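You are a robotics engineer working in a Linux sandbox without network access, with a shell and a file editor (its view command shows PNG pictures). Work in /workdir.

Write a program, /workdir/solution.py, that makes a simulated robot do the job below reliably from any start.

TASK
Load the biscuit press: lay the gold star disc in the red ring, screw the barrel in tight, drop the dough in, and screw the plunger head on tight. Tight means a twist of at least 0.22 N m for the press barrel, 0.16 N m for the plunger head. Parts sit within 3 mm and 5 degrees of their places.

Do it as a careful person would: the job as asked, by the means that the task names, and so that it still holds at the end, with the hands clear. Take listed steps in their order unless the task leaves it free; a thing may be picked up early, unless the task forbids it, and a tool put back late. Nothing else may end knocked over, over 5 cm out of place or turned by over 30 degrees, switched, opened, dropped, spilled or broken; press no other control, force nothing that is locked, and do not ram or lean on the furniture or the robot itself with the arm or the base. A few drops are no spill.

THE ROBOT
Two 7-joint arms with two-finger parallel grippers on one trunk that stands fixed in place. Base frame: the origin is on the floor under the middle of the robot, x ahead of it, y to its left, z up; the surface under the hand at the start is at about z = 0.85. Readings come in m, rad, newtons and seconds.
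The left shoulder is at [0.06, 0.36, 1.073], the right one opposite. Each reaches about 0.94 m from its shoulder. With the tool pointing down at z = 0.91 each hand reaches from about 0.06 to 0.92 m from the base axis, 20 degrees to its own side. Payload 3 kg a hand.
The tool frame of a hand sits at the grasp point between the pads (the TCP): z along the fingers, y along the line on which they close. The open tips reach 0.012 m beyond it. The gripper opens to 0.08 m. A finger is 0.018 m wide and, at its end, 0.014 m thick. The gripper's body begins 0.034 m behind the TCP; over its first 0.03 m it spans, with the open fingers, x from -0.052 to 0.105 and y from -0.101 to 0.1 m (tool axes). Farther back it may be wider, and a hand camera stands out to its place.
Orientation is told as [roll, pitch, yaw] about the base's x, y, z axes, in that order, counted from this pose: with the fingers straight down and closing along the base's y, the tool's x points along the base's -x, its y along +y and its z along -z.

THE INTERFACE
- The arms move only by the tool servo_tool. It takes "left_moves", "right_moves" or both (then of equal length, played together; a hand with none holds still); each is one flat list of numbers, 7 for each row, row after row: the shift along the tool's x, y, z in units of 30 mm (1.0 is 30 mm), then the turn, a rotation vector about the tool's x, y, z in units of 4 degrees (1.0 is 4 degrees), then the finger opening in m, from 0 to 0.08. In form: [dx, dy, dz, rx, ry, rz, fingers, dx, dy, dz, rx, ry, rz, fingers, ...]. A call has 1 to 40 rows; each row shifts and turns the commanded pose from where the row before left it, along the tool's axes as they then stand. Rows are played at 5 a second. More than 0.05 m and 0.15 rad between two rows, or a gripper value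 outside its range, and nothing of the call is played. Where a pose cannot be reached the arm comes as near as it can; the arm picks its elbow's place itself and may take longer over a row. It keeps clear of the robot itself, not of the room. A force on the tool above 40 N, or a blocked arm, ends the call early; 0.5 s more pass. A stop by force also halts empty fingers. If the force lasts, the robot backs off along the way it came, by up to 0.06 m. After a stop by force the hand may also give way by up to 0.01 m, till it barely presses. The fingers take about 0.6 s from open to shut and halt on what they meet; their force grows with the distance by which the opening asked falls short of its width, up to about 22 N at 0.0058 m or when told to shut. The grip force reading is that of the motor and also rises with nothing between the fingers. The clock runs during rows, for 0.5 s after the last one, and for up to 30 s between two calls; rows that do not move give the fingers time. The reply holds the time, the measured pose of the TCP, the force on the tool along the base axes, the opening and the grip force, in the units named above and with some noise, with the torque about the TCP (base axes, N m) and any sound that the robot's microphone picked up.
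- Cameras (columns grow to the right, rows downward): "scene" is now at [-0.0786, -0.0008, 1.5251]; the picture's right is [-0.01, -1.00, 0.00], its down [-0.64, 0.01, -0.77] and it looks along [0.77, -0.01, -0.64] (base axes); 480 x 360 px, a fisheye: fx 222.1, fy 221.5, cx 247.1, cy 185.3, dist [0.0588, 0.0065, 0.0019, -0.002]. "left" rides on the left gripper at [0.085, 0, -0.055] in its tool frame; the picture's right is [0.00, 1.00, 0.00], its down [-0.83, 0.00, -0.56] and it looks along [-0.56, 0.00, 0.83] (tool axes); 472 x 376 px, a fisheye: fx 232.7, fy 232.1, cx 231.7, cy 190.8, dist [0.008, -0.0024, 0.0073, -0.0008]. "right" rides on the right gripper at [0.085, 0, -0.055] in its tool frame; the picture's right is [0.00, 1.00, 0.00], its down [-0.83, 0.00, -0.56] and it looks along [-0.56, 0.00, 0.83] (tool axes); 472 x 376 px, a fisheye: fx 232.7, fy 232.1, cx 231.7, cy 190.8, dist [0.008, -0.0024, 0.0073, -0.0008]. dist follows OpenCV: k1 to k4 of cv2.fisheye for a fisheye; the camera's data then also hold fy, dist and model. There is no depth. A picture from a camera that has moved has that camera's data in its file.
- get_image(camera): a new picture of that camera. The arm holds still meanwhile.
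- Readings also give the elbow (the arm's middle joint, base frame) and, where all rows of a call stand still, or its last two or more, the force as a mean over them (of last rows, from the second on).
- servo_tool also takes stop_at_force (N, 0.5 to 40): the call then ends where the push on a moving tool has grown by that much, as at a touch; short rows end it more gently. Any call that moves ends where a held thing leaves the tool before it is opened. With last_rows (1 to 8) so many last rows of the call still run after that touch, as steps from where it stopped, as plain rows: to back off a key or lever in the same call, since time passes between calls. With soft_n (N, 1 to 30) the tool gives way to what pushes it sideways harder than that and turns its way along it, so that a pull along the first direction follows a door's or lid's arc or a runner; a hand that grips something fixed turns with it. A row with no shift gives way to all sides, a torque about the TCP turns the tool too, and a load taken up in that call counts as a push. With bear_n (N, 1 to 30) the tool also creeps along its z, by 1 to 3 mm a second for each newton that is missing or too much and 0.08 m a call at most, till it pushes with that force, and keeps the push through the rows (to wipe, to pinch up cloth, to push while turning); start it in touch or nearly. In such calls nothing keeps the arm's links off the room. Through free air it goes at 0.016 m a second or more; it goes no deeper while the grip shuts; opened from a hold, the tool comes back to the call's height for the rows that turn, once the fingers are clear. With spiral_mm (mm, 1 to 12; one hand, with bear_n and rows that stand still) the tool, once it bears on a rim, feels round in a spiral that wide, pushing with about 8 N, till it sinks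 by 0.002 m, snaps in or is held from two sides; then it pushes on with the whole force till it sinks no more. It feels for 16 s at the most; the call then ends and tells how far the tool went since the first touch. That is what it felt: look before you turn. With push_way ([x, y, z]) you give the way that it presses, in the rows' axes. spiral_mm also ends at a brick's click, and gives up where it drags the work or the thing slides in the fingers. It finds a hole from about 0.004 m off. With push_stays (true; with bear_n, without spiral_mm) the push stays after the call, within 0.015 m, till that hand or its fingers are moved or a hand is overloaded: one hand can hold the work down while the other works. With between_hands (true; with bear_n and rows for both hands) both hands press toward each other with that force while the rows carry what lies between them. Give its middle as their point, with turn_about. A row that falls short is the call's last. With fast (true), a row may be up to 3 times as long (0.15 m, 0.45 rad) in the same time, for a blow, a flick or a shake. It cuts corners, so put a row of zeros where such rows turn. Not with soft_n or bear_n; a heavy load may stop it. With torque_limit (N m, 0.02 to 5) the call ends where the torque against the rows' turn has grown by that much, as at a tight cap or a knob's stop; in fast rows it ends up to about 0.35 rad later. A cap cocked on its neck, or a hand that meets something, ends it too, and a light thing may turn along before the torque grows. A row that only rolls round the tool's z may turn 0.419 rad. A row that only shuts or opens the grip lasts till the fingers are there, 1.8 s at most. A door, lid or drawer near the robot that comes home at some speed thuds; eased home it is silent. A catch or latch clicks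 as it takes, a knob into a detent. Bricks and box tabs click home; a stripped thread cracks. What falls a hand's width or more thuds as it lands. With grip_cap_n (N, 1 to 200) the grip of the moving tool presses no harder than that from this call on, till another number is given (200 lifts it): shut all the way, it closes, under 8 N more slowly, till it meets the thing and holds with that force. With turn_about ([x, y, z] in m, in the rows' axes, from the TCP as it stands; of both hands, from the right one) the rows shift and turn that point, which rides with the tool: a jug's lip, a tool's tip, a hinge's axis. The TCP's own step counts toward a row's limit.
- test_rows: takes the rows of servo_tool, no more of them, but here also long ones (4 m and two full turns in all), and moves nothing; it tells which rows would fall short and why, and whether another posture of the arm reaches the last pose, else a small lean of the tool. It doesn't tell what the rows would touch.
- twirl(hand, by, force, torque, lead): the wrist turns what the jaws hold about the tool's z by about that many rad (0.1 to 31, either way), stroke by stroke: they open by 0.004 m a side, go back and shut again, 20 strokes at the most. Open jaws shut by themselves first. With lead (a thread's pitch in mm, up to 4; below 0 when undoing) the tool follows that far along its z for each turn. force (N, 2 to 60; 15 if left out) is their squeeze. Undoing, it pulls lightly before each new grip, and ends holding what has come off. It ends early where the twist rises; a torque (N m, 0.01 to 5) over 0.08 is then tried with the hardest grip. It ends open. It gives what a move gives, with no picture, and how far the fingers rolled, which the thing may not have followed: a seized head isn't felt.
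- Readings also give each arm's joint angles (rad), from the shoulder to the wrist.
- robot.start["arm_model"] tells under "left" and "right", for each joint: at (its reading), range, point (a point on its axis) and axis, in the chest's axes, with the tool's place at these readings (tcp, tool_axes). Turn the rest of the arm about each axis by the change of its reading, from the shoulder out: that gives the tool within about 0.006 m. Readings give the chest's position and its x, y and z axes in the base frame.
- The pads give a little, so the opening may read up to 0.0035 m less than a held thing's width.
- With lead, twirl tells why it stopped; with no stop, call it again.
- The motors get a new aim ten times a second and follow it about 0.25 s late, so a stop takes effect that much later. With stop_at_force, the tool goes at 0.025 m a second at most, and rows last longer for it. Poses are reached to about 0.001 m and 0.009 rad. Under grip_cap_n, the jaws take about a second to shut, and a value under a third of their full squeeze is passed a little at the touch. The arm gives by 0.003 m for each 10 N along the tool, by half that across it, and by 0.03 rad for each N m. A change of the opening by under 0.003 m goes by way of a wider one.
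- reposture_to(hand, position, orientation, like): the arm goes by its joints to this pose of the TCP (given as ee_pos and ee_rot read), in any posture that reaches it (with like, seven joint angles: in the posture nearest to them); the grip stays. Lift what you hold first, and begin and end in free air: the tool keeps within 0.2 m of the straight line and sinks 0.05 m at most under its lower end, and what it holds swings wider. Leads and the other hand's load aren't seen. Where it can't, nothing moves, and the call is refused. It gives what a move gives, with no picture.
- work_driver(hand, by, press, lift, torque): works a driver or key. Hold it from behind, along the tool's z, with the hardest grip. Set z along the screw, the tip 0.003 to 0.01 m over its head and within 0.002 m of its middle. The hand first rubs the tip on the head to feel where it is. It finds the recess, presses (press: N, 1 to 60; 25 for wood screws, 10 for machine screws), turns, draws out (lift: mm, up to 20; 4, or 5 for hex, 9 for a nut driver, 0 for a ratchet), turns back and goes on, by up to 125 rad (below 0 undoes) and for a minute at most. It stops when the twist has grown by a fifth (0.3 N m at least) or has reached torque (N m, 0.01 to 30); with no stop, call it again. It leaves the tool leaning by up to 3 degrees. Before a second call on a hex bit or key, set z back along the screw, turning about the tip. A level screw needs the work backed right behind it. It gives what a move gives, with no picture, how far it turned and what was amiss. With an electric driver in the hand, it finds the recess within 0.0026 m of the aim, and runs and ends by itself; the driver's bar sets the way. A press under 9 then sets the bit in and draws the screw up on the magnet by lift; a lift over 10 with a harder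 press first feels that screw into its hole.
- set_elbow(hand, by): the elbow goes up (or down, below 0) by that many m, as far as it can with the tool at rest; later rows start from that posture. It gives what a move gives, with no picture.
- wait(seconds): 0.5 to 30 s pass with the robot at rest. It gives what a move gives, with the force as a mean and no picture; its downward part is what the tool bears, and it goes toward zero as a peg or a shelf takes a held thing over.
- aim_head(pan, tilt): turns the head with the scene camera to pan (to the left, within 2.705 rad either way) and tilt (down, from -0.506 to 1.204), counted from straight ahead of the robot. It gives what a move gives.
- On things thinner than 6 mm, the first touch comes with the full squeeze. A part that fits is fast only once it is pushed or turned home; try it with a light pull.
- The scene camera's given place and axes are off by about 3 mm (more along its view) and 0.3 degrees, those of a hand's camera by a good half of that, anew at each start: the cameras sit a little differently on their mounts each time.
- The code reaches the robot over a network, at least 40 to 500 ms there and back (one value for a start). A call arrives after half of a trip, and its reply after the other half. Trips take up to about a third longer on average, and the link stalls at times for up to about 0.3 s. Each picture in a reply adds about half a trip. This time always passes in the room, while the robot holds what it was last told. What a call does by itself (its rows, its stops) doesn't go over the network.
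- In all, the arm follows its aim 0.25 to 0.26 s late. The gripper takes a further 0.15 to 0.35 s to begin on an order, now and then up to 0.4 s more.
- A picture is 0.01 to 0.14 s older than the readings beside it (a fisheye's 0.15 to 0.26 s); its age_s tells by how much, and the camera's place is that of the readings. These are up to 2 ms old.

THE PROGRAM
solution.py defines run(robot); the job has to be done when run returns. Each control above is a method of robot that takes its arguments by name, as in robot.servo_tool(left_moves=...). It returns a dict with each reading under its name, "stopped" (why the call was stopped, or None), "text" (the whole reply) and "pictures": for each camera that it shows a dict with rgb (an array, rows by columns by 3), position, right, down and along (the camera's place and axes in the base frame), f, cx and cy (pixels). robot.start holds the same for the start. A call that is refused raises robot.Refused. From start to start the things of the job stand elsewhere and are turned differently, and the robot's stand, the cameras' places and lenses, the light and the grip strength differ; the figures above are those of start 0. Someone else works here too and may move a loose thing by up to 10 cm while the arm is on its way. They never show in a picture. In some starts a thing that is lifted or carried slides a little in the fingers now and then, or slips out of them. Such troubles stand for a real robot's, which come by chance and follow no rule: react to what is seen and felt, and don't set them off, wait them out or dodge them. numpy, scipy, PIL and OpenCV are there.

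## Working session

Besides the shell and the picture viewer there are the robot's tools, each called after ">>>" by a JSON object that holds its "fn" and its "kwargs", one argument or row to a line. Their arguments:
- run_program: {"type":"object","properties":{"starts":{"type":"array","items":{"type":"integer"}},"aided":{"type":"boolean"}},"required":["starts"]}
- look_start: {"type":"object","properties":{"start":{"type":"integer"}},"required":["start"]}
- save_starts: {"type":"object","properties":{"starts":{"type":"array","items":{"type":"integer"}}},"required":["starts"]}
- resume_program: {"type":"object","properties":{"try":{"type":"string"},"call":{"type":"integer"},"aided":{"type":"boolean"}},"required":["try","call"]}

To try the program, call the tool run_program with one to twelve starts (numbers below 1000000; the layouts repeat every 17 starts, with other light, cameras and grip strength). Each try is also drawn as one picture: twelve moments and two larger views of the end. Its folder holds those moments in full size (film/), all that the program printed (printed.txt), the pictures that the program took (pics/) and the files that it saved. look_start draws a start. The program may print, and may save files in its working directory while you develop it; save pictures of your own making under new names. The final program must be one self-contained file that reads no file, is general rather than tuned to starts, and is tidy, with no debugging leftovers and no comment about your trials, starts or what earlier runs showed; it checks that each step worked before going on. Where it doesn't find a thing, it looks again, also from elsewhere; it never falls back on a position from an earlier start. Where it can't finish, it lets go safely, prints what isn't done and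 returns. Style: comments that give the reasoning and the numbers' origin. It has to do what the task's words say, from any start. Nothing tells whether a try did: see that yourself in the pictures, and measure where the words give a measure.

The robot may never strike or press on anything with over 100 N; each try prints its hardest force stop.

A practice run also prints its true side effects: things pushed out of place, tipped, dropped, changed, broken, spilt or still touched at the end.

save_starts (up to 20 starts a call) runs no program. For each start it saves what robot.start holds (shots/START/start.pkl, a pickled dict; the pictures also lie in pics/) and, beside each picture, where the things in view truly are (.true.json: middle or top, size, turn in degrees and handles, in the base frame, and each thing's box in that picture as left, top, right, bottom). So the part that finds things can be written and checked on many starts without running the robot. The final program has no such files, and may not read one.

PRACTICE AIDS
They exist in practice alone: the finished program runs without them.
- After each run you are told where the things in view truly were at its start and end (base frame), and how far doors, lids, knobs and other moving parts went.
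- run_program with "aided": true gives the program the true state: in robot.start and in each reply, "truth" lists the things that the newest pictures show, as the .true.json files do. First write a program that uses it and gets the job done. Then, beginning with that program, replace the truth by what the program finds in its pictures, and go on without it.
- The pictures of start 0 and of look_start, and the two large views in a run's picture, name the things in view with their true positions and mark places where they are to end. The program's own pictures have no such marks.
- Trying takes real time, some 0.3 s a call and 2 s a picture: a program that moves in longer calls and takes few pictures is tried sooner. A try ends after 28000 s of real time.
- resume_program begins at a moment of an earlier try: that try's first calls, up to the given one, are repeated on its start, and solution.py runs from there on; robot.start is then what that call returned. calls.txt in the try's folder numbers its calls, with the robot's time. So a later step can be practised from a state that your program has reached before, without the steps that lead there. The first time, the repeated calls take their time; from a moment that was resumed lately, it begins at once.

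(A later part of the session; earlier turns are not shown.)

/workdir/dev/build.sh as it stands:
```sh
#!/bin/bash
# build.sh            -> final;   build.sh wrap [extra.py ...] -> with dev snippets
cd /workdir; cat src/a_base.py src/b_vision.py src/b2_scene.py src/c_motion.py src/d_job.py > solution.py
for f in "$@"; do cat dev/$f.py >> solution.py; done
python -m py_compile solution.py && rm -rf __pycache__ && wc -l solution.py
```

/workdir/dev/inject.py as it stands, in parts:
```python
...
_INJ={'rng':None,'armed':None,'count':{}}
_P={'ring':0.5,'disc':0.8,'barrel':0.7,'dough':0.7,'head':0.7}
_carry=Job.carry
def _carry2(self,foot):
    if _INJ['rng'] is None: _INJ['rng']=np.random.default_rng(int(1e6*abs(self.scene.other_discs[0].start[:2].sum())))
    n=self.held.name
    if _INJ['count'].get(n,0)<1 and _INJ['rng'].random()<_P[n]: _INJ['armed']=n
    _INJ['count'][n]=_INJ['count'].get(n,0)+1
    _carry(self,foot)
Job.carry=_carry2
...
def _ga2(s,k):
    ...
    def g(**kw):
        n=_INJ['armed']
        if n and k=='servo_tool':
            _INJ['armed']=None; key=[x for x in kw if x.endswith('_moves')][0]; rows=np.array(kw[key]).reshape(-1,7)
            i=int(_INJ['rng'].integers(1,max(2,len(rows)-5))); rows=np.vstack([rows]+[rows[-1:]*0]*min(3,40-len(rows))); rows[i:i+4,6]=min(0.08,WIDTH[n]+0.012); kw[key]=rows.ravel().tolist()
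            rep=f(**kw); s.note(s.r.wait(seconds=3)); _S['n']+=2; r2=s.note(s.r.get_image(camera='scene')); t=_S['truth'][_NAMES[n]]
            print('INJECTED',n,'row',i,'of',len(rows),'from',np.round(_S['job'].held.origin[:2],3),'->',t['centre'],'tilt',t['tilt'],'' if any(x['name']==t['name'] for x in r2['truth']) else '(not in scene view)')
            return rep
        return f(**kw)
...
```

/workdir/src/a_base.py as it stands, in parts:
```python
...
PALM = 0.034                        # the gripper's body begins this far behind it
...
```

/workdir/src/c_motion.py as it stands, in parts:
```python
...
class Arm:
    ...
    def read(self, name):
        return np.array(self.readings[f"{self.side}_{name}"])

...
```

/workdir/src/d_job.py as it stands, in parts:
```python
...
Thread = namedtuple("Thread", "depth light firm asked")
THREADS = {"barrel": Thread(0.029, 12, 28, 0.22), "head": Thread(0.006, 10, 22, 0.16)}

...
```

```bash
cd /workdir; cut -c1-210 runs/025_start28/log.txt | grep -v "follow grasp" | head -150
```

```text
 10   12.5    guess head standing_guesses 0.81
 10   12.5    guess barrel standing_guesses 0.71
 10   12.5    guess ring standing_guesses 0.75
 10   12.5    guess disc standing_guesses 0.96
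 10   12.5    guess dough standing_guesses 0.79
 10   12.5 survey [] set() head [ 0.754 -0.255  0.85 ] err [ 1.  -2.9  0.5] tilt 0.0/0; barrel [0.6   0.005 0.85 ] err [ 2.  -0.7  0. ] tilt 0.0/0; ring [ 0.592 -0.247  0.85 ] err [ 0.8 -2.   0.5] tilt 0.0/0; d
 16   35.0 calibrate right sup 0.90 sight 1.00 err [-0.   0.1  0.5] tilt 0.0/0 [ 1.8 -0.  -1.4]
 22   47.7 feel_down False [ 0.5893 -0.246   0.8805] foot None
 24   50.3 TOOK ring right [ 0.5919 -0.2445  0.8791 -0.004  -0.002  -0.714 ] w 0.064 F 28.3 q [ 0.084  0.288  0.127  2.241 -0.072  0.616  0.979]
 25   50.3 PICKED ring sup 1.00 sight 0.82 err [0.9 0.3 0.5] tilt 0.0/0 [ 0.6  0.7 29.1] [ 0.3  0.7 29.5]
 28   58.7    STOP stopped in row 6 (right hand): the force on the tool changed by as much as was asked; the commanded pose now lies on the row's line, as far along as t
 28   58.7 feel_down True [ 0.7039 -0.0002  0.879 ] foot [0.7032 0.     0.8499]
 31   61.3 follow set_up ring True sup 0.97 sight 1.00 err [0.2 0.3 0.5] tilt 0.0/0
 38   78.7 calibrate left sup 0.90 sight 1.00 err [-0.5  0.9  0.5] tilt 0.0/0 [ 0.7 -0.5 -2.1]
 47   94.1    guess head standing_guesses 0.80
 47   94.1    guess barrel standing_guesses 0.65
 47   94.1    guess ring standing_guesses 0.78
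 47   94.1    guess disc standing_guesses 0.91
 47   94.1    guess dough standing_guesses 0.78
 47   94.1 survey [] set() head [ 0.752 -0.253  0.85 ] err [-1.3 -0.6  0.5] tilt 0.0/0; barrel [0.598 0.007 0.85 ] err [0.1 0.5 0. ] tilt 0.0/0; ring [ 0.703 -0.001  0.85 ] err [-0.2  0.2  0.5] tilt 0.0/0; disc
 54  118.2 feel_down False [0.6195 0.1782 0.8763] foot None
 56  121.1 TOOK disc left [ 0.6178  0.1779  0.8765 -0.002  -0.253  -1.002 ] w 0.0537 F 27.6 q [ 0.016  0.361  0.284  2.222  0.185  0.387 -0.894]
 57  121.1 PICKED disc sup 1.00 sight 0.75 err [-0.2 -0.4 -0.8] tilt 0.9/0 [ 1.  -0.2  4.7] [-0.1 -0.1  5.5]
 59  126.2 held disc sup 0.98 sight 0.73 err [0.  0.9 0.1] tilt 0.9/1 foot in tool [ 1.  -0.6  4.1]
 59  126.2 follow put_on ring True sup 0.88 sight 1.00 err [-0.1  0.6  0.5] tilt 0.0/0
 61  128.2 held disc sup 0.98 sight 0.75 err [-1.1  0.6 -0.5] tilt 0.7/1 foot in tool [ 0.6 -0.4  4.4]
 61  128.2 follow put_on ring True sup 0.68 sight 0.56 err [-0.4  0.5  0.5] tilt 0.0/0
 63  130.8    STOP stopped in row 4 (left hand): the force on the tool changed by as much as was asked; the commanded pose now lies on the row's line, as far along as th
 63  130.8 feel_down True [ 0.7036 -0.0019  0.8914] foot [ 0.7029 -0.0019  0.887 ]
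 66  133.4 follow lay_disc disc True sup 1.00 sight 0.55 err [0.3 0.2 0.6] tilt 0.1/0
 66  133.4 >>> Done: lay the star disc in the ring.
 71  145.0 feel_down False [0.5982 0.0064 0.9386] foot None
 72  146.7 TOOK barrel left [ 0.5982  0.0064  0.9386 -0.002  -0.002  -0.567 ] w 0.0547 F 28.3 q [ 0.389  0.44   0.211  1.827 -0.113  0.883  0.086]
 73  146.7 PICKED barrel sup 0.86 sight 0.49 err [-0.4  1.1 -0. ] tilt 0.0/0 [ 1.   0.5 88.6] [ 0.5  1.1 88.8]
 75  149.7 held barrel sup 0.90 sight 0.50 err [-1.   0.4 -0. ] tilt 0.7/0 foot in tool [ 1.9 -0.4 88.9]
 75  149.7 follow put_on ring True sup 0.90 sight 0.64 err [-1.   0.8  0.5] tilt 0.0/0
 77  151.5 held barrel sup 0.88 sight 0.50 err [-0.8  0.4  0.3] tilt 0.3/1 foot in tool [ 1.6 -0.3 88.7]
 77  151.5 follow put_on ring True sup 1.00 sight 0.62 err [-0.5  0.8  0.5] tilt 0.0/0
 79  154.2    STOP stopped in row 4 (left hand): the force on the tool changed by as much as was asked; the commanded pose now lies on the row's line, as far along as th
 79  154.2 feel_down True [ 0.7036 -0.0006  0.9628] foot [ 0.7025 -0.0001  0.8741]
 86  173.3 feel_down False [0.7067 0.0005 0.9566] foot None
 88  176.1    before stroke rel b-r 114 h-b 303
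 89  184.1 twist 5.09 12 {'swing': 0.14, 'limit': 0.12} False [0.7054 0.0028 0.9526] q7 1.649 F [ 2.7  2.6 11.2] T 0.01
 97  203.3 feel_down False [0.7061 0.0015 0.9525] foot None
 98  205.0    before stroke rel b-r 189 h-b 234
 99  213.0 twist 5.11 12 {'swing': 0.14, 'limit': 0.12} False [0.7075 0.0031 0.9503] q7 1.658 F [ 3.8  1.  11.1] T 0.02
107  232.3 feel_down False [0.7078 0.002  0.9508] foot None
109  235.2    before stroke rel b-r 269 h-b 167
110  243.2 twist 5.10 12 {'swing': 0.14, 'limit': 0.12} False [0.7081 0.002  0.9484] q7 1.646 F [ 0.4  0.5 12.1] T 0.04
118  262.5 feel_down False [0.7084 0.0001 0.9486] foot None
120  265.2    before stroke rel b-r 340 h-b 99
121  270.2 twist 2.97 12 {'swing': 0.14, 'limit': 0.12} False [0.7087 0.003  0.9475] q7 -0.36 F [-0.5  0.8 11.7] T -0.02
128  285.7 feel_down False [0.7079 0.0026 0.9463] foot None
130  288.4    before stroke rel b-r 178 h-b 269
134  292.5    STOP stopped in row 3 (right hand): the force on the tool passed its limit at 40 N (the readings are from after the stop); the commanded pose is now the me
134  292.5       | stopped in row 3 (right hand): the force on the tool passed its limit at 40 N (the readings are from after the stop); the commanded pose is now the measured one
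134  292.5 twist 4.30 28 {'swing': 0.07, 'limit': 0.29700000000000004} False [0.711  0.0029 0.9447] q7 -3.075 F [-1.1 -0.5  2.6] T 0.01
141  303.4 feel_down False [0.7111 0.0017 0.9482] foot None
142  305.1    before stroke rel b-r 173 h-b 274
146  309.3    STOP stopped in row 4 (right hand): the force on the tool passed its limit at 40 N (the readings are from after the stop); the commanded pose is now the me
146  309.3       | stopped in row 4 (right hand): the force on the tool passed its limit at 40 N (the readings are from after the stop); the commanded pose is now the measured one
146  309.3 twist 4.30 28 {'swing': 0.07, 'limit': 0.29700000000000004} False [0.7133 0.0034 0.9457] q7 -3.03 F [-1.5  0.3  2.4] T 0.02
153  320.4 feel_down False [0.7134 0.0043 0.9472] foot None
154  322.5    before stroke rel b-r 163 h-b 284
158  326.6    STOP stopped in row 3 (right hand): the force on the tool passed its limit at 40 N (the readings are from after the stop); the commanded pose is now the me
158  326.6       | stopped in row 3 (right hand): the force on the tool passed its limit at 40 N (the readings are from after the stop); the commanded pose is now the measured one
158  326.6 twist 4.30 28 {'swing': 0.07, 'limit': 0.29700000000000004} False [0.7169 0.0052 0.9431] q7 -3.056 F [-1.1 -0.3  0.5] T -0.02
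165  337.5 feel_down False [0.7154 0.0035 0.9469] foot None
166  339.2    before stroke rel b-r 161 h-b 285
169  342.4    STOP stopped in row 2 (right hand): the force on the tool passed its limit at 40 N (the readings are from after the stop); the commanded pose is now the me
169  342.4       | stopped in row 2 (right hand): the force on the tool passed its limit at 40 N (the readings are from after the stop); the commanded pose is now the measured one
170  346.7       | stopped in row 17 (right hand): the torque grew by the amount asked; the commanded pose is now the measured one
170  346.7 twist 4.30 28 {'swing': 0.07, 'limit': 0.29700000000000004} True [0.7219 0.0052 0.9413] q7 -2.075 F [ 0.1 -1.4  0.7] T 0.0
174  351.1       | stopped in row 3 (right hand): the torque grew by the amount asked; the commanded pose is now the measured one
174  351.1 twist 0.40 28 {'swing': 0.07, 'limit': 0.29700000000000004} True [0.7242 0.0057 0.941 ] q7 -1.929 F [-1.  -0.4  2.7] T -0.02
178  355.6       | stopped in row 3 (right hand): the torque grew by the amount asked; the commanded pose is now the measured one
178  355.6 twist 0.40 28 {'swing': 0.07, 'limit': 0.29700000000000004} True [0.7267 0.0054 0.9413] q7 -1.789 F [0.  0.5 4.3] T -0.01
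182  359.5 follow screw_on barrel True sup 0.92 sight 0.73 err [0.2 0.  0.5] tilt 0.2/0
182  359.5 SCREWED barrel rel b-r 108 h-b 1
182  359.5 >>> Done: screw the barrel in tight.
189  375.8 feel_down False [0.7299 0.1014 0.9045] foot None
191  378.7 TOOK dough left [ 0.7299  0.0994  0.9035  0.004  -0.251  -1.574 ] w 0.0415 F 28.1 q [ 0.246  0.668  0.101  1.564  0.236  0.841 -1.403]
192  378.7 PICKED dough sup 0.76 sight 0.73 err [-0.9 -2.8  0.6] tilt 0.0/0 [12.  -1.  51.6] [13.8 -0.4 49.3]
194  383.5 held dough sup 1.00 sight 0.77 err [ 0.9 -0.7  0.5] tilt 0.6/0 foot in tool [12.6 -0.5 51.6]
194  383.5 follow put_on ring+barrel True sup 0.92 sight 0.52 err [-1.2  0.7  0. ] tilt 0.0/0
196  385.6 held dough sup 0.74 sight 0.36 err [ 2.2 -1.   0. ] tilt 2.5/0 foot in tool [10.4 -0.3 52.6]
196  385.6 follow put_on ring+barrel True sup 0.83 sight 0.49 err [-1.6  1.   0. ] tilt 0.0/0
199  389.1    STOP stopped in row 3 (left hand): the force on the tool changed by as much as was asked; the commanded pose now lies on the row's line, as far along as th
199  389.1 feel_down True [0.7228 0.0104 0.9888] foot [0.7232 0.0101 0.9352]
203  395.9 follow dough_is_in ring+barrel True sup 0.97 sight 0.45 err [-0.1 -0.1  0. ] tilt 0.0/0
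203  395.9 star covered True 0.4947336
203  395.9 >>> Done: drop the dough in.
209  410.2 feel_down False [ 0.7539 -0.2516  0.9491] foot None
210  411.6 TOOK head right [ 0.7539 -0.2514  0.9486  0.     -0.248  -0.946 ] w 0.0132 F 28.4 q [ 0.134  0.546  0.075  1.646 -0.347  0.874  1.354]
211  411.6 PICKED head sup 0.98 sight 0.75 err [ 0.5  0.1 -0.5] tilt 0.2/1 [24.1 -0.8 95.6] [24.3 -1.1 95. ]
213  417.1 held head sup 1.00 sight 0.75 err [-0.  -0.3 -0.5] tilt 0.2/1 foot in tool [24.  -1.  95.4]
213  417.1 follow put_on ring+barrel True sup 0.88 sight 0.40 err [0.2 0.1 0. ] tilt 0.0/0
215  418.7 held head sup 1.00 sight 0.75 err [-0.2  0.4 -0.1] tilt 0.2/1 foot in tool [23.7 -1.  95.4]
215  418.7 follow put_on ring+barrel True sup 0.86 sight 0.32 err [0.6 0.4 0. ] tilt 0.0/0
219  423.4    STOP stopped in row 4 (right hand): the force on the tool changed by as much as was asked; the commanded pose now lies on the row's line, as far along as t
219  423.4 feel_down True [0.7214 0.0108 1.0703] foot [0.722  0.0102 0.972 ]
226  437.8 feel_down False [0.7204 0.0096 1.0715] foot None
227  439.4    before stroke rel b-r 107 h-b 81
228  446.3 twist 4.24 10 {'swing': 0.14, 'limit': 0.12} False [0.7215 0.0096 1.0689] q7 -3.084 F [ 1.  -1.  10.6] T -0.05
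234  460.0 feel_down False [0.7201 0.0099 1.0693] foot None
235  461.6    before stroke rel b-r 107 h-b 200
236  466.9 twist 3.15 10 {'swing': 0.14, 'limit': 0.12} False [0.7207 0.0086 1.0676] q7 -3.082 F [ 0.7 -0.1  8.4] T 0.04
243  482.1 feel_down False [0.7187 0.0105 1.0679] foot None
245  484.7    before stroke rel b-r 108 h-b 20
246  489.9 twist 3.14 10 {'swing': 0.14, 'limit': 0.12} False [0.7199 0.0086 1.0664] q7 -3.086 F [ 3.2 -1.7 10.5] T -0.04
252  503.7 feel_down False [0.7191 0.0099 1.0667] foot None
253  505.3    before stroke rel b-r 108 h-b 201
254  510.6 twist 3.14 10 {'swing': 0.14, 'limit': 0.12} False [0.7198 0.0092 1.0651] q7 -3.093 F [ 2.2 -0.9  9.8] T 0.01
261  525.2 feel_down False [0.7193 0.0086 1.0637] foot None
263  527.6    before stroke rel b-r 107 h-b 23
264  532.8 twist 3.14 10 {'swing': 0.14, 'limit': 0.12} False [0.719  0.008  1.0636] q7 -3.094 F [ 1.6 -2.1  9. ] T -0.02
271  547.5 feel_down False [0.7168 0.0082 1.0629] foot None
272  548.9    before stroke rel b-r 107 h-b 207
276  559.8       | stopped in row 31 (left hand): the torque grew by the amount asked; the commanded pose is now the measured one
276  559.8 twist 2.34 22 {'swing': 0.07, 'limit': 0.21600000000000003} True [0.717  0.0061 1.0586] q7 -2.098 F [ 0.4 -0.9  0.9] T -0.01
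280  564.1       | stopped in row 3 (left hand): the torque grew by the amount asked; the commanded pose is now the measured one
280  564.1 twist 0.40 22 {'swing': 0.07, 'limit': 0.21600000000000003} True [0.7183 0.0059 1.0583] q7 -2.232 F [ 0.7 -0.2  0.8] T 0.0
284  568.1       | stopped in row 3 (left hand): the torque grew by the amount asked; the commanded pose is now the measured one
284  568.1 twist 0.40 22 {'swing': 0.07, 'limit': 0.21600000000000003} True [0.7198 0.0054 1.0583] q7 -2.309 F [-0.6 -1.5  2.1] T 0.02
288  572.5 follow screw_on head True sup 0.88 sight 0.92 err [-0.1  0.2 -0.9] tilt 0.1/0
288  572.5 SCREWED head rel b-r 107 h-b 86
288  572.5 >>> Done: screw the plunger head on tight.
289  578.3 end, cpu 38.641861473 {'servo_tool': [233, 750.9499999999998], 'get_image': [56, 97.86]}
```

```bash
cd /workdir; grep -h "star covered\|STOP\|end, cpu" runs/025_*/log.txt | cut -c1-200; grep -n -B6 -A6 STOP runs/025_start30/log.txt | cut -c1-200
```

```text
 26   60.0    STOP stopped in row 6 (right hand): the force on the tool changed by as much as was asked; the commanded pose now lies on the row's line, as far along as t
 59  142.7    STOP stopped in row 4 (left hand): the force on the tool changed by as much as was asked; the commanded pose now lies on the row's line, as far along as th
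 75  169.1    STOP stopped in row 4 (left hand): the force on the tool changed by as much as was asked; the commanded pose now lies on the row's line, as far along as th
154  366.4    STOP stopped in row 4 (left hand): the force on the tool changed by as much as was asked; the commanded pose now lies on the row's line, as far along as th
158  374.1 star covered True 0.44194627
173  403.4    STOP stopped in row 4 (right hand): the force on the tool changed by as much as was asked; the commanded pose now lies on the row's line, as far along as t
237  564.9 end, cpu 37.785332209 {'servo_tool': [184, 687.99], 'get_image': [53, 101.30999999999997]}
 52  127.5    STOP stopped in row 3 (left hand): the force on the tool changed by as much as was asked; the commanded pose now lies on the row's line, as far along as th
 70  155.2    STOP stopped in row 4 (right hand): the force on the tool changed by as much as was asked; the commanded pose now lies on the row's line, as far along as t
145  321.7    STOP stopped in row 4 (left hand): the force on the tool changed by as much as was asked; the commanded pose now lies on the row's line, as far along as th
149  328.6 star covered True 0.53832006
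164  355.3    STOP stopped in row 4 (right hand): the force on the tool changed by as much as was asked; the commanded pose now lies on the row's line, as far along as t
236  518.7 end, cpu 48.62110987 {'servo_tool': [188, 633.79], 'get_image': [48, 85.88]}
 28   58.7    STOP stopped in row 6 (right hand): the force on the tool changed by as much as was asked; the commanded pose now lies on the row's line, as far along as t
 63  130.8    STOP stopped in row 4 (left hand): the force on the tool changed by as much as was asked; the commanded pose now lies on the row's line, as far along as th
 79  154.2    STOP stopped in row 4 (left hand): the force on the tool changed by as much as was asked; the commanded pose now lies on the row's line, as far along as th
134  292.5    STOP stopped in row 3 (right hand): the force on the tool passed its limit at 40 N (the readings are from after the stop); the commanded pose is now the me
146  309.3    STOP stopped in row 4 (right hand): the force on the tool passed its limit at 40 N (the readings are from after the stop); the commanded pose is now the me
158  326.6    STOP stopped in row 3 (right hand): the force on the tool passed its limit at 40 N (the readings are from after the stop); the commanded pose is now the me
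169  342.4    STOP stopped in row 2 (right hand): the force on the tool passed its limit at 40 N (the readings are from after the stop); the commanded pose is now the me
199  389.1    STOP stopped in row 3 (left hand): the force on the tool changed by as much as was asked; the commanded pose now lies on the row's line, as far along as th
203  395.9 star covered True 0.4947336
219  423.4    STOP stopped in row 4 (right hand): the force on the tool changed by as much as was asked; the commanded pose now lies on the row's line, as far along as t
289  578.3 end, cpu 38.641861473 {'servo_tool': [233, 750.9499999999998], 'get_image': [56, 97.86]}
 51  111.5    STOP stopped in row 3 (left hand): the force on the tool changed by as much as was asked; the commanded pose now lies on the row's line, as far along as th
 69  139.3    STOP stopped in row 5 (right hand): the force on the tool changed by as much as was asked; the commanded pose now lies on the row's line, as far along as t
153  311.2    STOP stopped in row 3 (left hand): the force on the tool changed by as much as was asked; the commanded pose now lies on the row's line, as far along as th
157  317.9 star covered True 0.46927652
173  344.6    STOP stopped in row 4 (right hand): the force on the tool changed by as much as was asked; the commanded pose now lies on the row's line, as far along as t
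238  490.8 end, cpu 37.724709144 {'servo_tool': [189, 633.4500000000006], 'get_image': [49, 84.03999999999998]}
 27   75.1    STOP stopped in row 6 (right hand): the force on the tool changed by as much as was asked; the commanded pose now lies on the row's line, as far along as t
 59  148.5    STOP stopped in row 3 (left hand): the force on the tool changed by as much as was asked; the commanded pose now lies on the row's line, as far along as th
 76  178.5    STOP stopped in row 4 (left hand): the force on the tool changed by as much as was asked; the commanded pose now lies on the row's line, as far along as th
128  323.9    STOP stopped in row 4 (right hand): the force on the tool passed its limit at 40 N (the readings are from after the stop); the commanded pose is now the me
168  384.8    STOP stopped in row 3 (right hand): the force on the tool changed by as much as was asked; the commanded pose now lies on the row's line, as far along as t
172  392.1 star covered True 0.5031556
189  422.8    STOP stopped in row 4 (left hand): the force on the tool changed by as much as was asked; the commanded pose now lies on the row's line, as far along as th
269  605.5 end, cpu 54.388220729 {'servo_tool': [214, 740.5099999999998], 'get_image': [55, 100.73000000000003]}
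 27   64.2    STOP stopped in row 6 (left hand): the force on the tool changed by as much as was asked; the commanded pose now lies on the row's line, as far along as th
 64  151.2    STOP stopped in row 4 (left hand): the force on the tool changed by as much as was asked; the commanded pose now lies on the row's line, as far along as th
 82  180.2    STOP stopped in row 4 (left hand): the force on the tool changed by as much as was asked; the commanded pose now lies on the row's line, as far along as th
164  378.4    STOP stopped in row 4 (left hand): the force on the tool changed by as much as was asked; the commanded pose now lies on the row's line, as far along as th
168  386.1 star covered True 0.52376914
183  416.9    STOP stopped in row 4 (right hand): the force on the tool changed by as much as was asked; the commanded pose now lies on the row's line, as far along as t
252  582.1 end, cpu 38.718956679 {'servo_tool': [199, 677.2999999999994], 'get_image': [53, 99.50999999999999]}
8- 16   53.2 calibrate right sup 0.89 sight 1.00 err [1.  0.2 0.5] tilt 0.0/0 [ 0.3  0.8 -3.7]
9- 18   59.3 follow grasp ring True sup 0.97 sight 1.00 err [1.1 0.4 0.5] tilt 0.0/0
10- 20   61.8 follow grasp ring True sup 0.97 sight 1.00 err [1.5 0.2 0.5] tilt 0.0/0
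11- 21   64.6 feel_down False [ 0.7492 -0.0825  0.8798] foot None
12- 23   67.5 TOOK ring right [ 0.7469 -0.0812  0.8797  0.      0.002   0.157 ] w 0.0649 F 28.4 q [ 0.283  0.826  0.141  1.332 -0.124  0.995  0.29 ]
13- 24   67.5 PICKED ring sup 0.94 sight 0.82 err [ 1.4 -0.1 -0.5] tilt 0.0/0 [-0.5 -0.  29.7] [-0.2 -0.  29.3]
14: 27   75.1    STOP stopped in row 6 (right hand): the force on the tool changed by as much as was asked; the commanded pose now lies on the row's line, as far along as t
15- 27   75.1 feel_down True [ 0.5568 -0.1604  0.8794] foot [ 0.5572 -0.1601  0.8497]
16- 30   77.7 follow set_up ring True sup 1.00 sight 1.00 err [1.2 0.7 0.5] tilt 0.0/0
17- 37   95.3 calibrate left sup 0.90 sight 1.00 err [-0.1  0.7  0.5] tilt 0.0/0 [ 2.3 -1.7 -2.2]
18- 46  112.4    guess head standing_guesses 0.75
19- 46  112.4    guess barrel standing_guesses 0.58
20- 46  112.4    guess ring standing_guesses 0.78
--
27- 53  139.6 TOOK disc left [ 0.5535  0.1546  0.8769 -0.003   0.004  -1.073 ] w 0.0533 F 28.9 q [-0.096  0.305  0.48   2.271 -0.241  0.616 -0.511]
28- 54  139.6 PICKED disc sup 1.00 sight 0.75 err [ 0.1 -1.6 -1. ] tilt 0.3/1 [-0.  -0.4  5.4] [-0.4 -0.4  5.6]
29- 56  144.5 held disc sup 1.00 sight 0.75 err [ 0.5 -0.9 -0.5] tilt 1.1/1 foot in tool [ 0.7 -0.5  5. ]
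30- 56  144.5 follow put_on ring True sup 0.97 sight 1.00 err [-0.2  0.8  0.5] tilt 0.0/0
31- 58  146.8 held disc sup 1.00 sight 0.75 err [ 0.1 -0.6  0.2] tilt 0.5/1 foot in tool [ 0.7 -0.1  4.8]
32- 58  146.8 follow put_on ring True sup 0.96 sight 0.53 err [0.2 0.3 0.5] tilt 0.0/0
33: 59  148.5    STOP stopped in row 3 (left hand): the force on the tool changed by as much as was asked; the commanded pose now lies on the row's line, as far along as th
34- 59  148.5 feel_down True [ 0.5564 -0.1609  0.8898] foot [ 0.5559 -0.1606  0.885 ]
35- 62  151.3 follow lay_disc disc True sup 1.00 sight 0.59 err [0.3 0.5 0.5] tilt 0.4/0
36- 62  151.3 >>> Done: lay the star disc in the ring.
37- 64  156.9 follow grasp barrel True sup 0.82 sight 0.72 err [-0.9  0.6  0. ] tilt 0.0/0
38- 66  158.8 follow grasp barrel True sup 0.87 sight 0.74 err [-0.8  0.4  0. ] tilt 0.0/0
39- 67  163.1 feel_down False [0.7245 0.2589 0.938 ] foot None
40- 69  166.0 TOOK barrel left [ 0.7236  0.2568  0.9381  0.003   0.     -0.138 ] w 0.055 F 29.1 q [-0.072  0.527  0.264  1.696 -0.168  0.941  0.119]
41- 70  166.0 PICKED barrel sup 0.76 sight 0.43 err [-0.3 -0.2  0. ] tilt 0.0/0 [-1.1 -0.1 88.1] [-0.4  0.3 88.8]
42- 72  172.4 held barrel sup 0.86 sight 0.43 err [ 0.1 -0.3 -0. ] tilt 0.4/0 foot in tool [-1.6 -0.2 88. ]
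43- 72  172.4 follow put_on ring True sup 0.63 sight 0.75 err [ 0.8 -1.5  0.5] tilt 0.0/0
44- 74  175.4 held barrel sup 0.85 sight 0.43 err [-0.2 -0.1 -0.2] tilt 0.1/0 foot in tool [-1.1 -0.5 87.7]
45- 74  175.4 follow put_on ring True sup 0.97 sight 0.64 err [-0.1 -0.3  0.5] tilt 0.0/0
46: 76  178.5    STOP stopped in row 4 (left hand): the force on the tool changed by as much as was asked; the commanded pose now lies on the row's line, as far along as th
47- 76  178.5 feel_down True [ 0.5575 -0.1579  0.962 ] foot [ 0.5581 -0.1586  0.8743]
48- 81  192.5 follow grasp barrel True sup 0.93 sight 0.65 err [1.1 0.3 1. ] tilt 0.5/0
49- 83  198.5 feel_down False [ 0.5592 -0.1582  0.9575] foot None
50- 84  200.5    before stroke rel b-r 290 h-b 149
51- 85  208.7 twist 5.10 12 {'swing': 0.14, 'limit': 0.12} False [ 0.5611 -0.1568  0.9552] q7 1.742 F [ 2.7  2.2 12.2] T 0.03
52- 91  223.1 follow grasp barrel True sup 0.92 sight 0.66 err [0.6 0.4 0.3] tilt 0.4/0
--
61-113  290.0 feel_down False [ 0.5622 -0.1588  0.9491] foot None
62-114  291.8    before stroke rel b-r 146 h-b 305
63-115  298.1 twist 3.87 12 {'swing': 0.14, 'limit': 0.12} False [ 0.5623 -0.157   0.9473] q7 0.48 F [-2.   1.4 11.7] T 0.06
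64-120  309.8 follow grasp barrel True sup 0.92 sight 0.63 err [ 1.  -0.2  0.8] tilt 0.4/0
65-122  315.7 feel_down False [ 0.5629 -0.1587  0.946 ] foot None
66-124  318.8    before stroke rel b-r 290 h-b 167
67:128  323.9    STOP stopped in row 4 (right hand): the force on the tool passed its limit at 40 N (the readings are from after the stop); the commanded pose is now the me
68-128  323.9       | stopped in row 4 (right hand): the force on the tool passed its limit at 40 N (the readings are from after the stop); the commanded pose is now the measured one
69-128  323.9 twist 4.29 28 {'swing': 0.07, 'limit': 0.29700000000000004} False [ 0.5666 -0.1567  0.9424] q7 -3.138 F [-1.4  0.1 -0.3] T -0.01
70-133  329.9 follow grasp barrel True sup 0.91 sight 0.66 err [ 1.4 -0.   0.8] tilt 0.5/0
71-135  335.9 feel_down False [ 0.5647 -0.1567  0.9463] foot None
72-136  337.8    before stroke rel b-r 285 h-b 176
73-140  342.9       | stopped in row 4 (right hand): the torque grew by the amount asked; the commanded pose is now the measured one
--
85-158  371.8 TOOK dough right [ 0.6612 -0.0146  0.9057 -0.002   0.      0.47  ] w 0.0414 F 28.3 q [ 0.937  0.691 -0.506  1.593  0.386  0.96  -0.166]
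86-159  371.8 PICKED dough sup 0.79 sight 0.71 err [2.3 1.2 0. ] tilt 0.0/0 [-1.4  0.3 55.7] [-0.9  0.3 53.7]
87-161  376.0 held dough sup 0.94 sight 0.71 err [ 2.4  0.4 -0.6] tilt 0.3/0 foot in tool [-0.9  0.4 55.9]
88-161  376.0 follow put_on ring+barrel True sup 0.85 sight 0.50 err [0.1 0.3 0. ] tilt 0.0/0
89-163  378.5 held dough sup 0.82 sight 0.33 err [ 3.2  1.8 -0.6] tilt 3.1/0 foot in tool [-3.8  0.1 55.9]
90-163  378.5 follow put_on ring+barrel True sup 0.86 sight 0.43 err [-0.2  0.1  0. ] tilt 0.0/0
91:168  384.8    STOP stopped in row 3 (right hand): the force on the tool changed by as much as was asked; the commanded pose now lies on the row's line, as far along as t
92-168  384.8 feel_down True [ 0.5723 -0.1525  0.9876] foot [ 0.5733 -0.152   0.9316]
93-172  392.1 follow dough_is_in ring+barrel True sup 0.98 sight 0.45 err [ 0.3 -0.3  0. ] tilt 0.0/0
94-172  392.1 star covered True 0.5031556
95-172  392.1 >>> Done: drop the dough in.
96-175  402.1 follow grasp head True sup 0.76 sight 0.93 err [-0.3  0.5  0.5] tilt 0.0/0
97-177  404.1 follow grasp head True sup 0.90 sight 0.91 err [-0.5  0.6  0.5] tilt 0.0/0
--
99-180  410.6 TOOK head left [ 0.6921  0.0933  0.9485  0.      0.     -0.414 ] w 0.0135 F 29.2 q [ 0.147  0.562  0.302  1.62  -0.19   0.99   0.096]
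100-181  410.6 PICKED head sup 0.99 sight 0.77 err [-0.6  0.5 -0.5] tilt 0.0/0 [-0.2  0.3 98.5] [ 0.1  0.4 98.3]
101-183  415.6 held head sup 1.00 sight 0.76 err [-0.7  0.3  0. ] tilt 4.7/4 foot in tool [ 0.2 -7.5 96. ]
102-183  415.6 follow put_on ring+barrel True sup 0.76 sight 0.38 err [-0.3  0.3  0. ] tilt 0.0/0
103-185  417.6 held head sup 1.00 sight 0.77 err [-0.5  0.5  0.4] tilt 0.2/0 foot in tool [ 0.1 -7.6 96. ]
104-185  417.6 follow put_on ring+barrel True sup 0.90 sight 0.29 err [-0.2  0.1  0. ] tilt 0.0/0
105:189  422.8    STOP stopped in row 4 (left hand): the force on the tool changed by as much as was asked; the commanded pose now lies on the row's line, as far along as th
106-189  422.8 feel_down True [ 0.5696 -0.1519  1.0685] foot [ 0.5696 -0.1515  0.9722]
107-194  435.0 follow grasp head True sup 0.93 sight 0.92 err [ 0.5  0.5 -0.5] tilt 0.1/0
108-196  439.7 feel_down False [ 0.5725 -0.1522  1.0714] foot None
109-198  442.3    before stroke rel b-r 284 h-b 186
110-199  448.6 twist 3.78 10 {'swing': 0.14, 'limit': 0.12} False [ 0.5707 -0.1512  1.0684] q7 1.792 F [-0.8 -1.3 10.4] T -0.02
111-204  459.4 follow grasp head True sup 0.91 sight 0.92 err [ 0.8  0.7 -0.5] tilt 0.4/0
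```

```bash
cd /workdir; python - <<'E'
s=open('src/d_job.py').read()
s=s.replace('THREADS = {"barrel": Thread(0.029, 12, 28, 0.22)','THREADS = {"barrel": Thread(PALM - 0.001, 12, 28, 0.22)')
open('src/d_job.py','w').write(s)
s=open('dev/inject.py').read()
s=s.replace("held.origin[:2]","held.taken_at[:2]").replace("def _carry2(self,foot)","def _carry2(self,goal)").replace("_carry(self,foot)","_carry(self,goal)")
s=s.replace("_P={'ring':0.5,'disc':0.8,'barrel':0.7,'dough':0.7,'head':0.7}","_P={'ring':0.2,'disc':0.4,'barrel':0.5,'dough':0.7,'head':0.7}")
open('dev/inject.py','w').write(s)
E
dev/build.sh wrap inject
```

```text
1509 solution.py
```

>>> {"fn": "run_program", "kwargs": {
  "starts": [34,35,36,37,38,39,40,41],
  "aided": true
}}

```text
start 34: the program ran to its end; ended at 1160 s after 332 calls; force stops 0; side effects: none; picture: runs/026_start34/film.png
truly, at the start (base frame, m): press foot ring middle [0.621, 0.069, 0.863], turned -72.0 degrees; star disc middle [0.644, 0.274, 0.873], turned -89.0 degrees; chilled dough log middle [0.717, -0.154, 0.885], turned -179.0 degrees; press barrel middle [0.559, -0.193, 0.905], turned -160.0 degrees; plunger head middle [0.746, -0.034, 0.902], turned 75.0 degrees; ribbon disc middle [0.645, 0.202, 0.873], turned -89.0 degrees; dough dish middle [0.568, -0.035, 0.857], turned -90.0 degrees; disc stand middle [0.644, 0.274, 0.861], turned -89.0 degrees; flower disc middle [0.643, 0.346, 0.873], turned -89.0 degrees; pastry brush middle [0.87, -0.35, 0.855], turned -78.0 degrees; tapered steel bowl middle [0.91, -0.03, 0.88], turned -90.0 degrees
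truly, at the end (base frame, m): press foot ring middle [0.623, 0.069, 0.863], turned -72.0 degrees; star disc middle [0.623, 0.07, 0.863], turned -77.0 degrees; chilled dough log middle [0.717, -0.154, 0.885], turned -179.0 degrees; press barrel middle [0.661, 0.002, 0.878], turned -59.0 degrees; plunger head middle [0.746, -0.034, 0.902], turned 75.0 degrees; flower disc middle [0.643, 0.346, 0.873], turned -89.0 degrees; disc stand middle [0.644, 0.274, 0.861], turned -89.0 degrees; ribbon disc middle [0.645, 0.202, 0.873], turned -89.0 degrees
Done: lay the star disc in the ring.
INJECTED barrel row 9 of 19 from [ 0.558 -0.193] -> [0.661, 0.002, 0.878] tilt 90 
Looking again, because the barrel has slipped out.
Looking again, because the ring can't be found.
Looking again, because the ring can't be found.
Looking again, because the ring can't be found.
Looking again, because the ring can't be found.
Looking again, because the ring can't be found.
Looking again, because the ring can't be found.
Looking again, because the ring can't be found.
Looking again, because the ring can't be found.
Looking again, because the ring can't be found.
Looking again, because the ring can't be found.
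Looking again, because the ring can't be found.
Not done: lay the star disc in the ring.
Not done: screw the barrel in tight.
Not done: drop the dough in.
Not done: screw the plunger head on tight.

start 35: the program ran to its end; ended at 504 s after 169 calls; force stops 0; side effects: none; picture: runs/026_start35/film.png
truly, at the start (base frame, m): press foot ring middle [0.751, 0.005, 0.863], turned 150.0 degrees; star disc middle [0.732, 0.207, 0.873], turned -89.0 degrees; chilled dough log middle [0.563, -0.04, 0.885], turned 102.0 degrees; press barrel middle [0.621, 0.038, 0.905], turned -18.0 degrees; plunger head middle [0.727, -0.207, 0.902], turned -158.0 degrees; dough dish middle [0.618, -0.085, 0.857], turned -90.0 degrees; ribbon disc middle [0.734, 0.135, 0.873], turned -89.0 degrees; disc stand middle [0.732, 0.207, 0.861], turned -89.0 degrees; flower disc middle [0.731, 0.279, 0.873], turned -89.0 degrees
truly, at the end (base frame, m): press foot ring middle [0.591, 0.141, 0.863], turned 175.0 degrees; star disc middle [0.696, 0.202, 0.863], turned -87.0 degrees; chilled dough log middle [0.563, -0.04, 0.885], turned 102.0 degrees; press barrel middle [0.621, 0.038, 0.905], turned -18.0 degrees; plunger head middle [0.727, -0.207, 0.902], turned -158.0 degrees; flower disc middle [0.731, 0.279, 0.873], turned -89.0 degrees
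INJECTED disc row 4 of 19 from [0.733 0.207] -> [0.696, 0.202, 0.863] tilt 26 
Looking again, because the disc has slipped out.
Looking again, because no hand can get at the disc and deliver it.
Looking again, because no hand can get at the disc and deliver it.
Looking again, because no hand can get at the disc and deliver it.
Looking again, because no hand can get at the disc and deliver it.
Looking again, because no hand can get at the disc and deliver it.
Looking again, because no hand can get at the disc and deliver it.
Looking again, because no hand can get at the disc and deliver it.
Looking again, because no hand can get at the disc and deliver it.
Looking again, because no hand can get at the disc and deliver it.
Looking again, because no hand can get at the disc and deliver it.
Looking again, because no hand can get at the disc and deliver it.
Not done: lay the star disc in the ring.
Not done: screw the barrel in tight.
Not done: drop the dough in.
Not done: screw the plunger head on tight.

start 36: the program ran to its end; ended at 934 s after 331 calls; force stops 0; side effects: none; picture: runs/026_start36/film.png
truly, at the start (base frame, m): press foot ring middle [0.644, -0.033, 0.863], turned -2.0 degrees; star disc middle [0.61, 0.159, 0.873], turned -76.0 degrees; chilled dough log middle [0.684, -0.371, 0.885], turned -58.0 degrees; press barrel middle [0.715, -0.122, 0.905], turned 127.0 degrees; plunger head middle [0.813, -0.298, 0.902], turned -112.0 degrees; flower disc middle [0.592, 0.229, 0.873], turned -76.0 degrees; ribbon disc middle [0.627, 0.089, 0.873], turned -76.0 degrees; disc stand middle [0.61, 0.159, 0.861], turned -76.0 degrees; dough dish middle [0.618, -0.135, 0.857], turned -90.0 degrees
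truly, at the end (base frame, m): press foot ring middle [0.646, -0.033, 0.863], turned -2.0 degrees; star disc middle [0.645, -0.032, 0.863], turned -79.0 degrees; chilled dough log middle [0.684, -0.371, 0.885], turned -58.0 degrees; press barrel middle [0.688, -0.088, 0.905], turned 130.0 degrees; plunger head middle [0.813, -0.298, 0.902], turned -112.0 degrees; flower disc middle [0.592, 0.229, 0.873], turned -76.0 degrees; disc stand middle [0.61, 0.159, 0.861], turned -76.0 degrees; dough dish middle [0.618, -0.135, 0.857], turned -90.0 degrees
Done: lay the star disc in the ring.
INJECTED barrel row 4 of 13 from [ 0.716 -0.12 ] -> [0.688, -0.088, 0.905] tilt 0 
Looking again, because the barrel has slipped out.
Looking again, because the ring can't be found.
Looking again, because the ring can't be found.
Looking again, because the ring can't be found.
Looking again, because the ring can't be found.
Looking again, because the ring can't be found.
Looking again, because the ring can't be found.
Looking again, because the ring can't be found.
Looking again, because the ring can't be found.
Looking again, because the ring can't be found.
Looking again, because the ring can't be found.
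Looking again, because the ring can't be found.
Not done: lay the star disc in the ring.
Not done: screw the barrel in tight.
Not done: drop the dough in.
Not done: screw the plunger head on tight.

start 37: the program ran to its end; ended at 497 s after 217 calls; force stops 0; side effects: none; picture: runs/026_start37/film.png
truly, at the start (base frame, m): press foot ring middle [0.649, 0.037, 0.863], turned -63.0 degrees; star disc middle [0.712, 0.216, 0.873], turned -78.0 degrees; chilled dough log middle [0.744, -0.138, 0.885], turned 85.0 degrees; press barrel middle [0.717, -0.059, 0.905], turned -6.0 degrees; plunger head middle [0.591, 0.138, 0.902], turned 177.0 degrees; dough dish middle [0.618, -0.085, 0.857], turned -90.0 degrees; flower disc middle [0.697, 0.286, 0.873], turned -78.0 degrees; disc stand middle [0.712, 0.216, 0.861], turned -78.0 degrees; ribbon disc middle [0.728, 0.145, 0.873], turned -78.0 degrees
truly, at the end (base frame, m): press foot ring middle [0.649, 0.037, 0.863], turned -63.0 degrees; star disc middle [0.67, 0.097, 0.851], turned -42.0 degrees; chilled dough log middle [0.744, -0.138, 0.885], turned 85.0 degrees; press barrel middle [0.717, -0.059, 0.905], turned -6.0 degrees; plunger head middle [0.591, 0.138, 0.902], turned 177.0 degrees; flower disc middle [0.699, 0.283, 0.873], turned -77.0 degrees
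INJECTED disc row 10 of 20 from [0.713 0.214] -> [0.67, 0.097, 0.851] tilt 0 
Looking again, because the disc has slipped out.
Looking again, because the fingers met something on their way down to the disc.
Looking again, because the fingers met something on their way down to the disc.
Looking again, because the fingers met something on their way down to the disc.
Looking again, because the fingers met something on their way down to the disc.
Looking again, because the fingers met something on their way down to the disc.
Looking again, because the fingers met something on their way down to the disc.
Looking again, because the fingers met something on their way down to the disc.
Looking again, because the fingers met something on their way down to the disc.
Looking again, because the fingers met something on their way down to the disc.
Looking again, because the fingers met something on their way down to the disc.
Looking again, because the fingers met something on their way down to the disc.
Not done: lay the star disc in the ring.
Not done: screw the barrel in tight.
Not done: drop the dough in.
Not done: screw the plunger head on tight.

start 38: the program ran to its end; ended at 916 s after 339 calls; force stops 0; side effects: none; picture: runs/026_start38/film.png
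truly, at the start (base frame, m): press foot ring middle [0.659, -0.227, 0.863], turned 6.0 degrees; star disc middle [0.598, 0.186, 0.873], turned -75.0 degrees; chilled dough log middle [0.545, -0.049, 0.885], turned -133.0 degrees; press barrel middle [0.636, 0.02, 0.905], turned 68.0 degrees; plunger head middle [0.73, -0.02, 0.902], turned -168.0 degrees; flower disc middle [0.58, 0.256, 0.873], turned -75.0 degrees; ribbon disc middle [0.617, 0.117, 0.873], turned -75.0 degrees; disc stand middle [0.598, 0.186, 0.861], turned -75.0 degrees; dough dish middle [0.554, -0.116, 0.857], turned -85.0 degrees; drying cloth middle [0.902, 0.189, 0.851]
truly, at the end (base frame, m): press foot ring middle [0.538, 0.043, 0.863], turned -175.0 degrees; star disc middle [0.539, 0.044, 0.863], turned -40.0 degrees; chilled dough log middle [0.545, -0.049, 0.885], turned -133.0 degrees; press barrel middle [0.634, 0.02, 0.905], turned 68.0 degrees; plunger head middle [0.73, -0.02, 0.902], turned -168.0 degrees; flower disc middle [0.58, 0.256, 0.873], turned -75.0 degrees; disc stand middle [0.598, 0.186, 0.861], turned -75.0 degrees; dough dish middle [0.554, -0.116, 0.857], turned -85.0 degrees; ribbon disc middle [0.617, 0.117, 0.873], turned -75.0 degrees
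Looking again, because the ring isn't where it was.
INJECTED ring row 6 of 15 from [ 0.596 -0.232] -> [0.626, -0.154, 0.863] tilt 0 
Looking again, because the ring isn't where it was.
Done: lay the star disc in the ring.
INJECTED barrel row 1 of 13 from [0.637 0.019] -> [0.634, 0.02, 0.905] tilt 0 
Looking again, because the barrel has slipped out.
Looking again, because the ring can't be found.
Looking again, because the ring can't be found.
Looking again, because the ring can't be found.
Looking again, because the ring can't be found.
Looking again, because the ring can't be found.
Looking again, because the ring can't be found.
Looking again, because the ring can't be found.
Looking again, because the ring can't be found.
Looking again, because the ring can't be found.
Not done: lay the star disc in the ring.
Not done: screw the barrel in tight.
Not done: drop the dough in.
Not done: screw the plunger head on tight.

start 39: the program ran to its end; ended at 961 s after 333 calls; force stops 0; side effects: none; picture: runs/026_start39/film.png
truly, at the start (base frame, m): press foot ring middle [0.626, -0.08, 0.863], turned 53.0 degrees; star disc middle [0.599, 0.113, 0.873], turned -96.0 degrees; chilled dough log middle [0.499, 0.134, 0.885], turned 48.0 degrees; press barrel middle [0.671, -0.268, 0.905], turned 164.0 degrees; plunger head middle [0.52, -0.325, 0.902], turned 22.0 degrees; flower disc middle [0.607, 0.185, 0.873], turned -96.0 degrees; ribbon disc middle [0.591, 0.042, 0.873], turned -96.0 degrees; disc stand middle [0.599, 0.113, 0.861], turned -96.0 degrees; dough dish middle [0.518, -0.185, 0.857], turned -90.0 degrees; drying cloth middle [0.852, 0.089, 0.851]; pastry brush middle [0.82, -0.5, 0.855], turned -78.0 degrees;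 tapered steel bowl middle [0.86, -0.18, 0.88], turned -90.0 degrees
truly, at the end (base frame, m): press foot ring middle [0.625, -0.081, 0.863], turned 53.0 degrees; star disc middle [0.626, -0.08, 0.863], turned -89.0 degrees; chilled dough log middle [0.499, 0.134, 0.885], turned 48.0 degrees; press barrel middle [0.666, -0.246, 0.905], turned 166.0 degrees; plunger head middle [0.52, -0.325, 0.902], turned 22.0 degrees; dough dish middle [0.518, -0.185, 0.857], turned -90.0 degrees; flower disc middle [0.607, 0.185, 0.873], turned -96.0 degrees
Done: lay the star disc in the ring.
INJECTED barrel row 3 of 16 from [ 0.672 -0.266] -> [0.666, -0.246, 0.905] tilt 0 
Looking again, because the barrel has slipped out.
Looking again, because the ring can't be found.
Looking again, because the ring can't be found.
Looking again, because the ring can't be found.
Looking again, because the ring can't be found.
Looking again, because the ring can't be found.
Looking again, because the ring can't be found.
Looking again, because the ring can't be found.
Looking again, because the ring can't be found.
Looking again, because the ring can't be found.
Looking again, because the ring can't be found.
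Looking again, because the ring can't be found.
Not done: lay the star disc in the ring.
Not done: screw the barrel in tight.
Not done: drop the dough in.
Not done: screw the plunger head on tight.

start 40: the program ran to its end; ended at 940 s after 327 calls; force stops 0; side effects: none; picture: runs/026_start40/film.png
truly, at the start (base frame, m): press foot ring middle [0.626, -0.018, 0.863], turned 70.0 degrees; star disc middle [0.684, 0.149, 0.873], turned -85.0 degrees; chilled dough log middle [0.667, -0.225, 0.885], turned -83.0 degrees; press barrel middle [0.787, -0.143, 0.905], turned -21.0 degrees; plunger head middle [0.786, -0.265, 0.902], turned -156.0 degrees; dough dish middle [0.618, -0.135, 0.857], turned -90.0 degrees; flower disc middle [0.678, 0.221, 0.873], turned -85.0 degrees; ribbon disc middle [0.69, 0.077, 0.873], turned -85.0 degrees; disc stand middle [0.684, 0.149, 0.861], turned -85.0 degrees
truly, at the end (base frame, m): press foot ring middle [0.627, -0.018, 0.863], turned 70.0 degrees; star disc middle [0.628, -0.018, 0.863], turned -71.0 degrees; chilled dough log middle [0.667, -0.225, 0.885], turned -83.0 degrees; press barrel middle [0.713, -0.085, 0.905], turned -14.0 degrees; plunger head middle [0.786, -0.265, 0.902], turned -156.0 degrees; flower disc middle [0.678, 0.221, 0.873], turned -85.0 degrees; dough dish middle [0.618, -0.135, 0.857], turned -90.0 degrees
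INJECTED disc row 1 of 16 from [0.684 0.148] -> [0.684, 0.15, 0.873] tilt 0 
Looking again, because the disc has slipped out.
Done: lay the star disc in the ring.
INJECTED barrel row 6 of 17 from [ 0.788 -0.143] -> [0.713, -0.085, 0.905] tilt 0 
Looking again, because the barrel has slipped out.
Looking again, because the ring can't be found.
Looking again, because the ring can't be found.
Looking again, because the ring can't be found.
Looking again, because the ring can't be found.
Looking again, because the ring can't be found.
Looking again, because the ring can't be found.
Looking again, because the ring can't be found.
Looking again, because the ring can't be found.
Looking again, because the ring can't be found.
Looking again, because the ring can't be found.
Not done: lay the star disc in the ring.
Not done: screw the barrel in tight.
Not done: drop the dough in.
Not done: screw the plunger head on tight.

start 41: the program ran to its end; ended at 813 s after 312 calls; force stops 0; side effects: none; picture: runs/026_start41/film.png
truly, at the start (base frame, m): press foot ring middle [0.791, -0.073, 0.863], turned -15.0 degrees; star disc middle [0.668, 0.306, 0.873], turned -78.0 degrees; chilled dough log middle [0.842, 0.08, 0.885], turned 139.0 degrees; press barrel middle [0.712, 0.129, 0.905], turned 12.0 degrees; plunger head middle [0.723, -0.179, 0.902], turned -123.0 degrees; ribbon disc middle [0.683, 0.235, 0.873], turned -78.0 degrees; disc stand middle [0.668, 0.306, 0.861], turned -78.0 degrees; flower disc middle [0.654, 0.376, 0.873], turned -78.0 degrees; dough dish middle [0.668, 0.015, 0.857], turned -90.0 degrees
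truly, at the end (base frame, m): press foot ring middle [0.65, -0.091, 0.863], turned -83.0 degrees; press barrel middle [0.65, -0.091, 0.92], turned -48.0 degrees; plunger head middle [0.82, -0.192, 0.871], turned 18.0 degrees; flower disc middle [0.654, 0.376, 0.873], turned -78.0 degrees; disc stand middle [0.668, 0.306, 0.861], turned -78.0 degrees; ribbon disc middle [0.683, 0.235, 0.873], turned -78.0 degrees
Looking again, because the ring isn't where it was.
Done: lay the star disc in the ring.
Done: screw the barrel in tight.
INJECTED dough row 1 of 24 from [0.842 0.081] -> [0.842, 0.081, 0.885] tilt 0 
Looking again, because the dough has slipped out.
Looking again, because the left hand didn't get there (stopped in row 9 (left hand): the held thing left the tool; the commanded pose is now the measured one).
Done: drop the dough in.
INJECTED head row 8 of 18 from [ 0.724 -0.18 ] -> [0.82, -0.192, 0.871] tilt 108 
Looking again, because the head has slipped out.
Looking again, because no hand can get at the fallen head.
Looking again, because no hand can get at the fallen head.
Looking again, because no hand can get at the fallen head.
Looking again, because no hand can get at the fallen head.
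Looking again, because no hand can get at the fallen head.
Looking again, because no hand can get at the fallen head.
Looking again, because no hand can get at the fallen head.
Looking again, because no hand can get at the fallen head.
Not done: screw the plunger head on tight.
```

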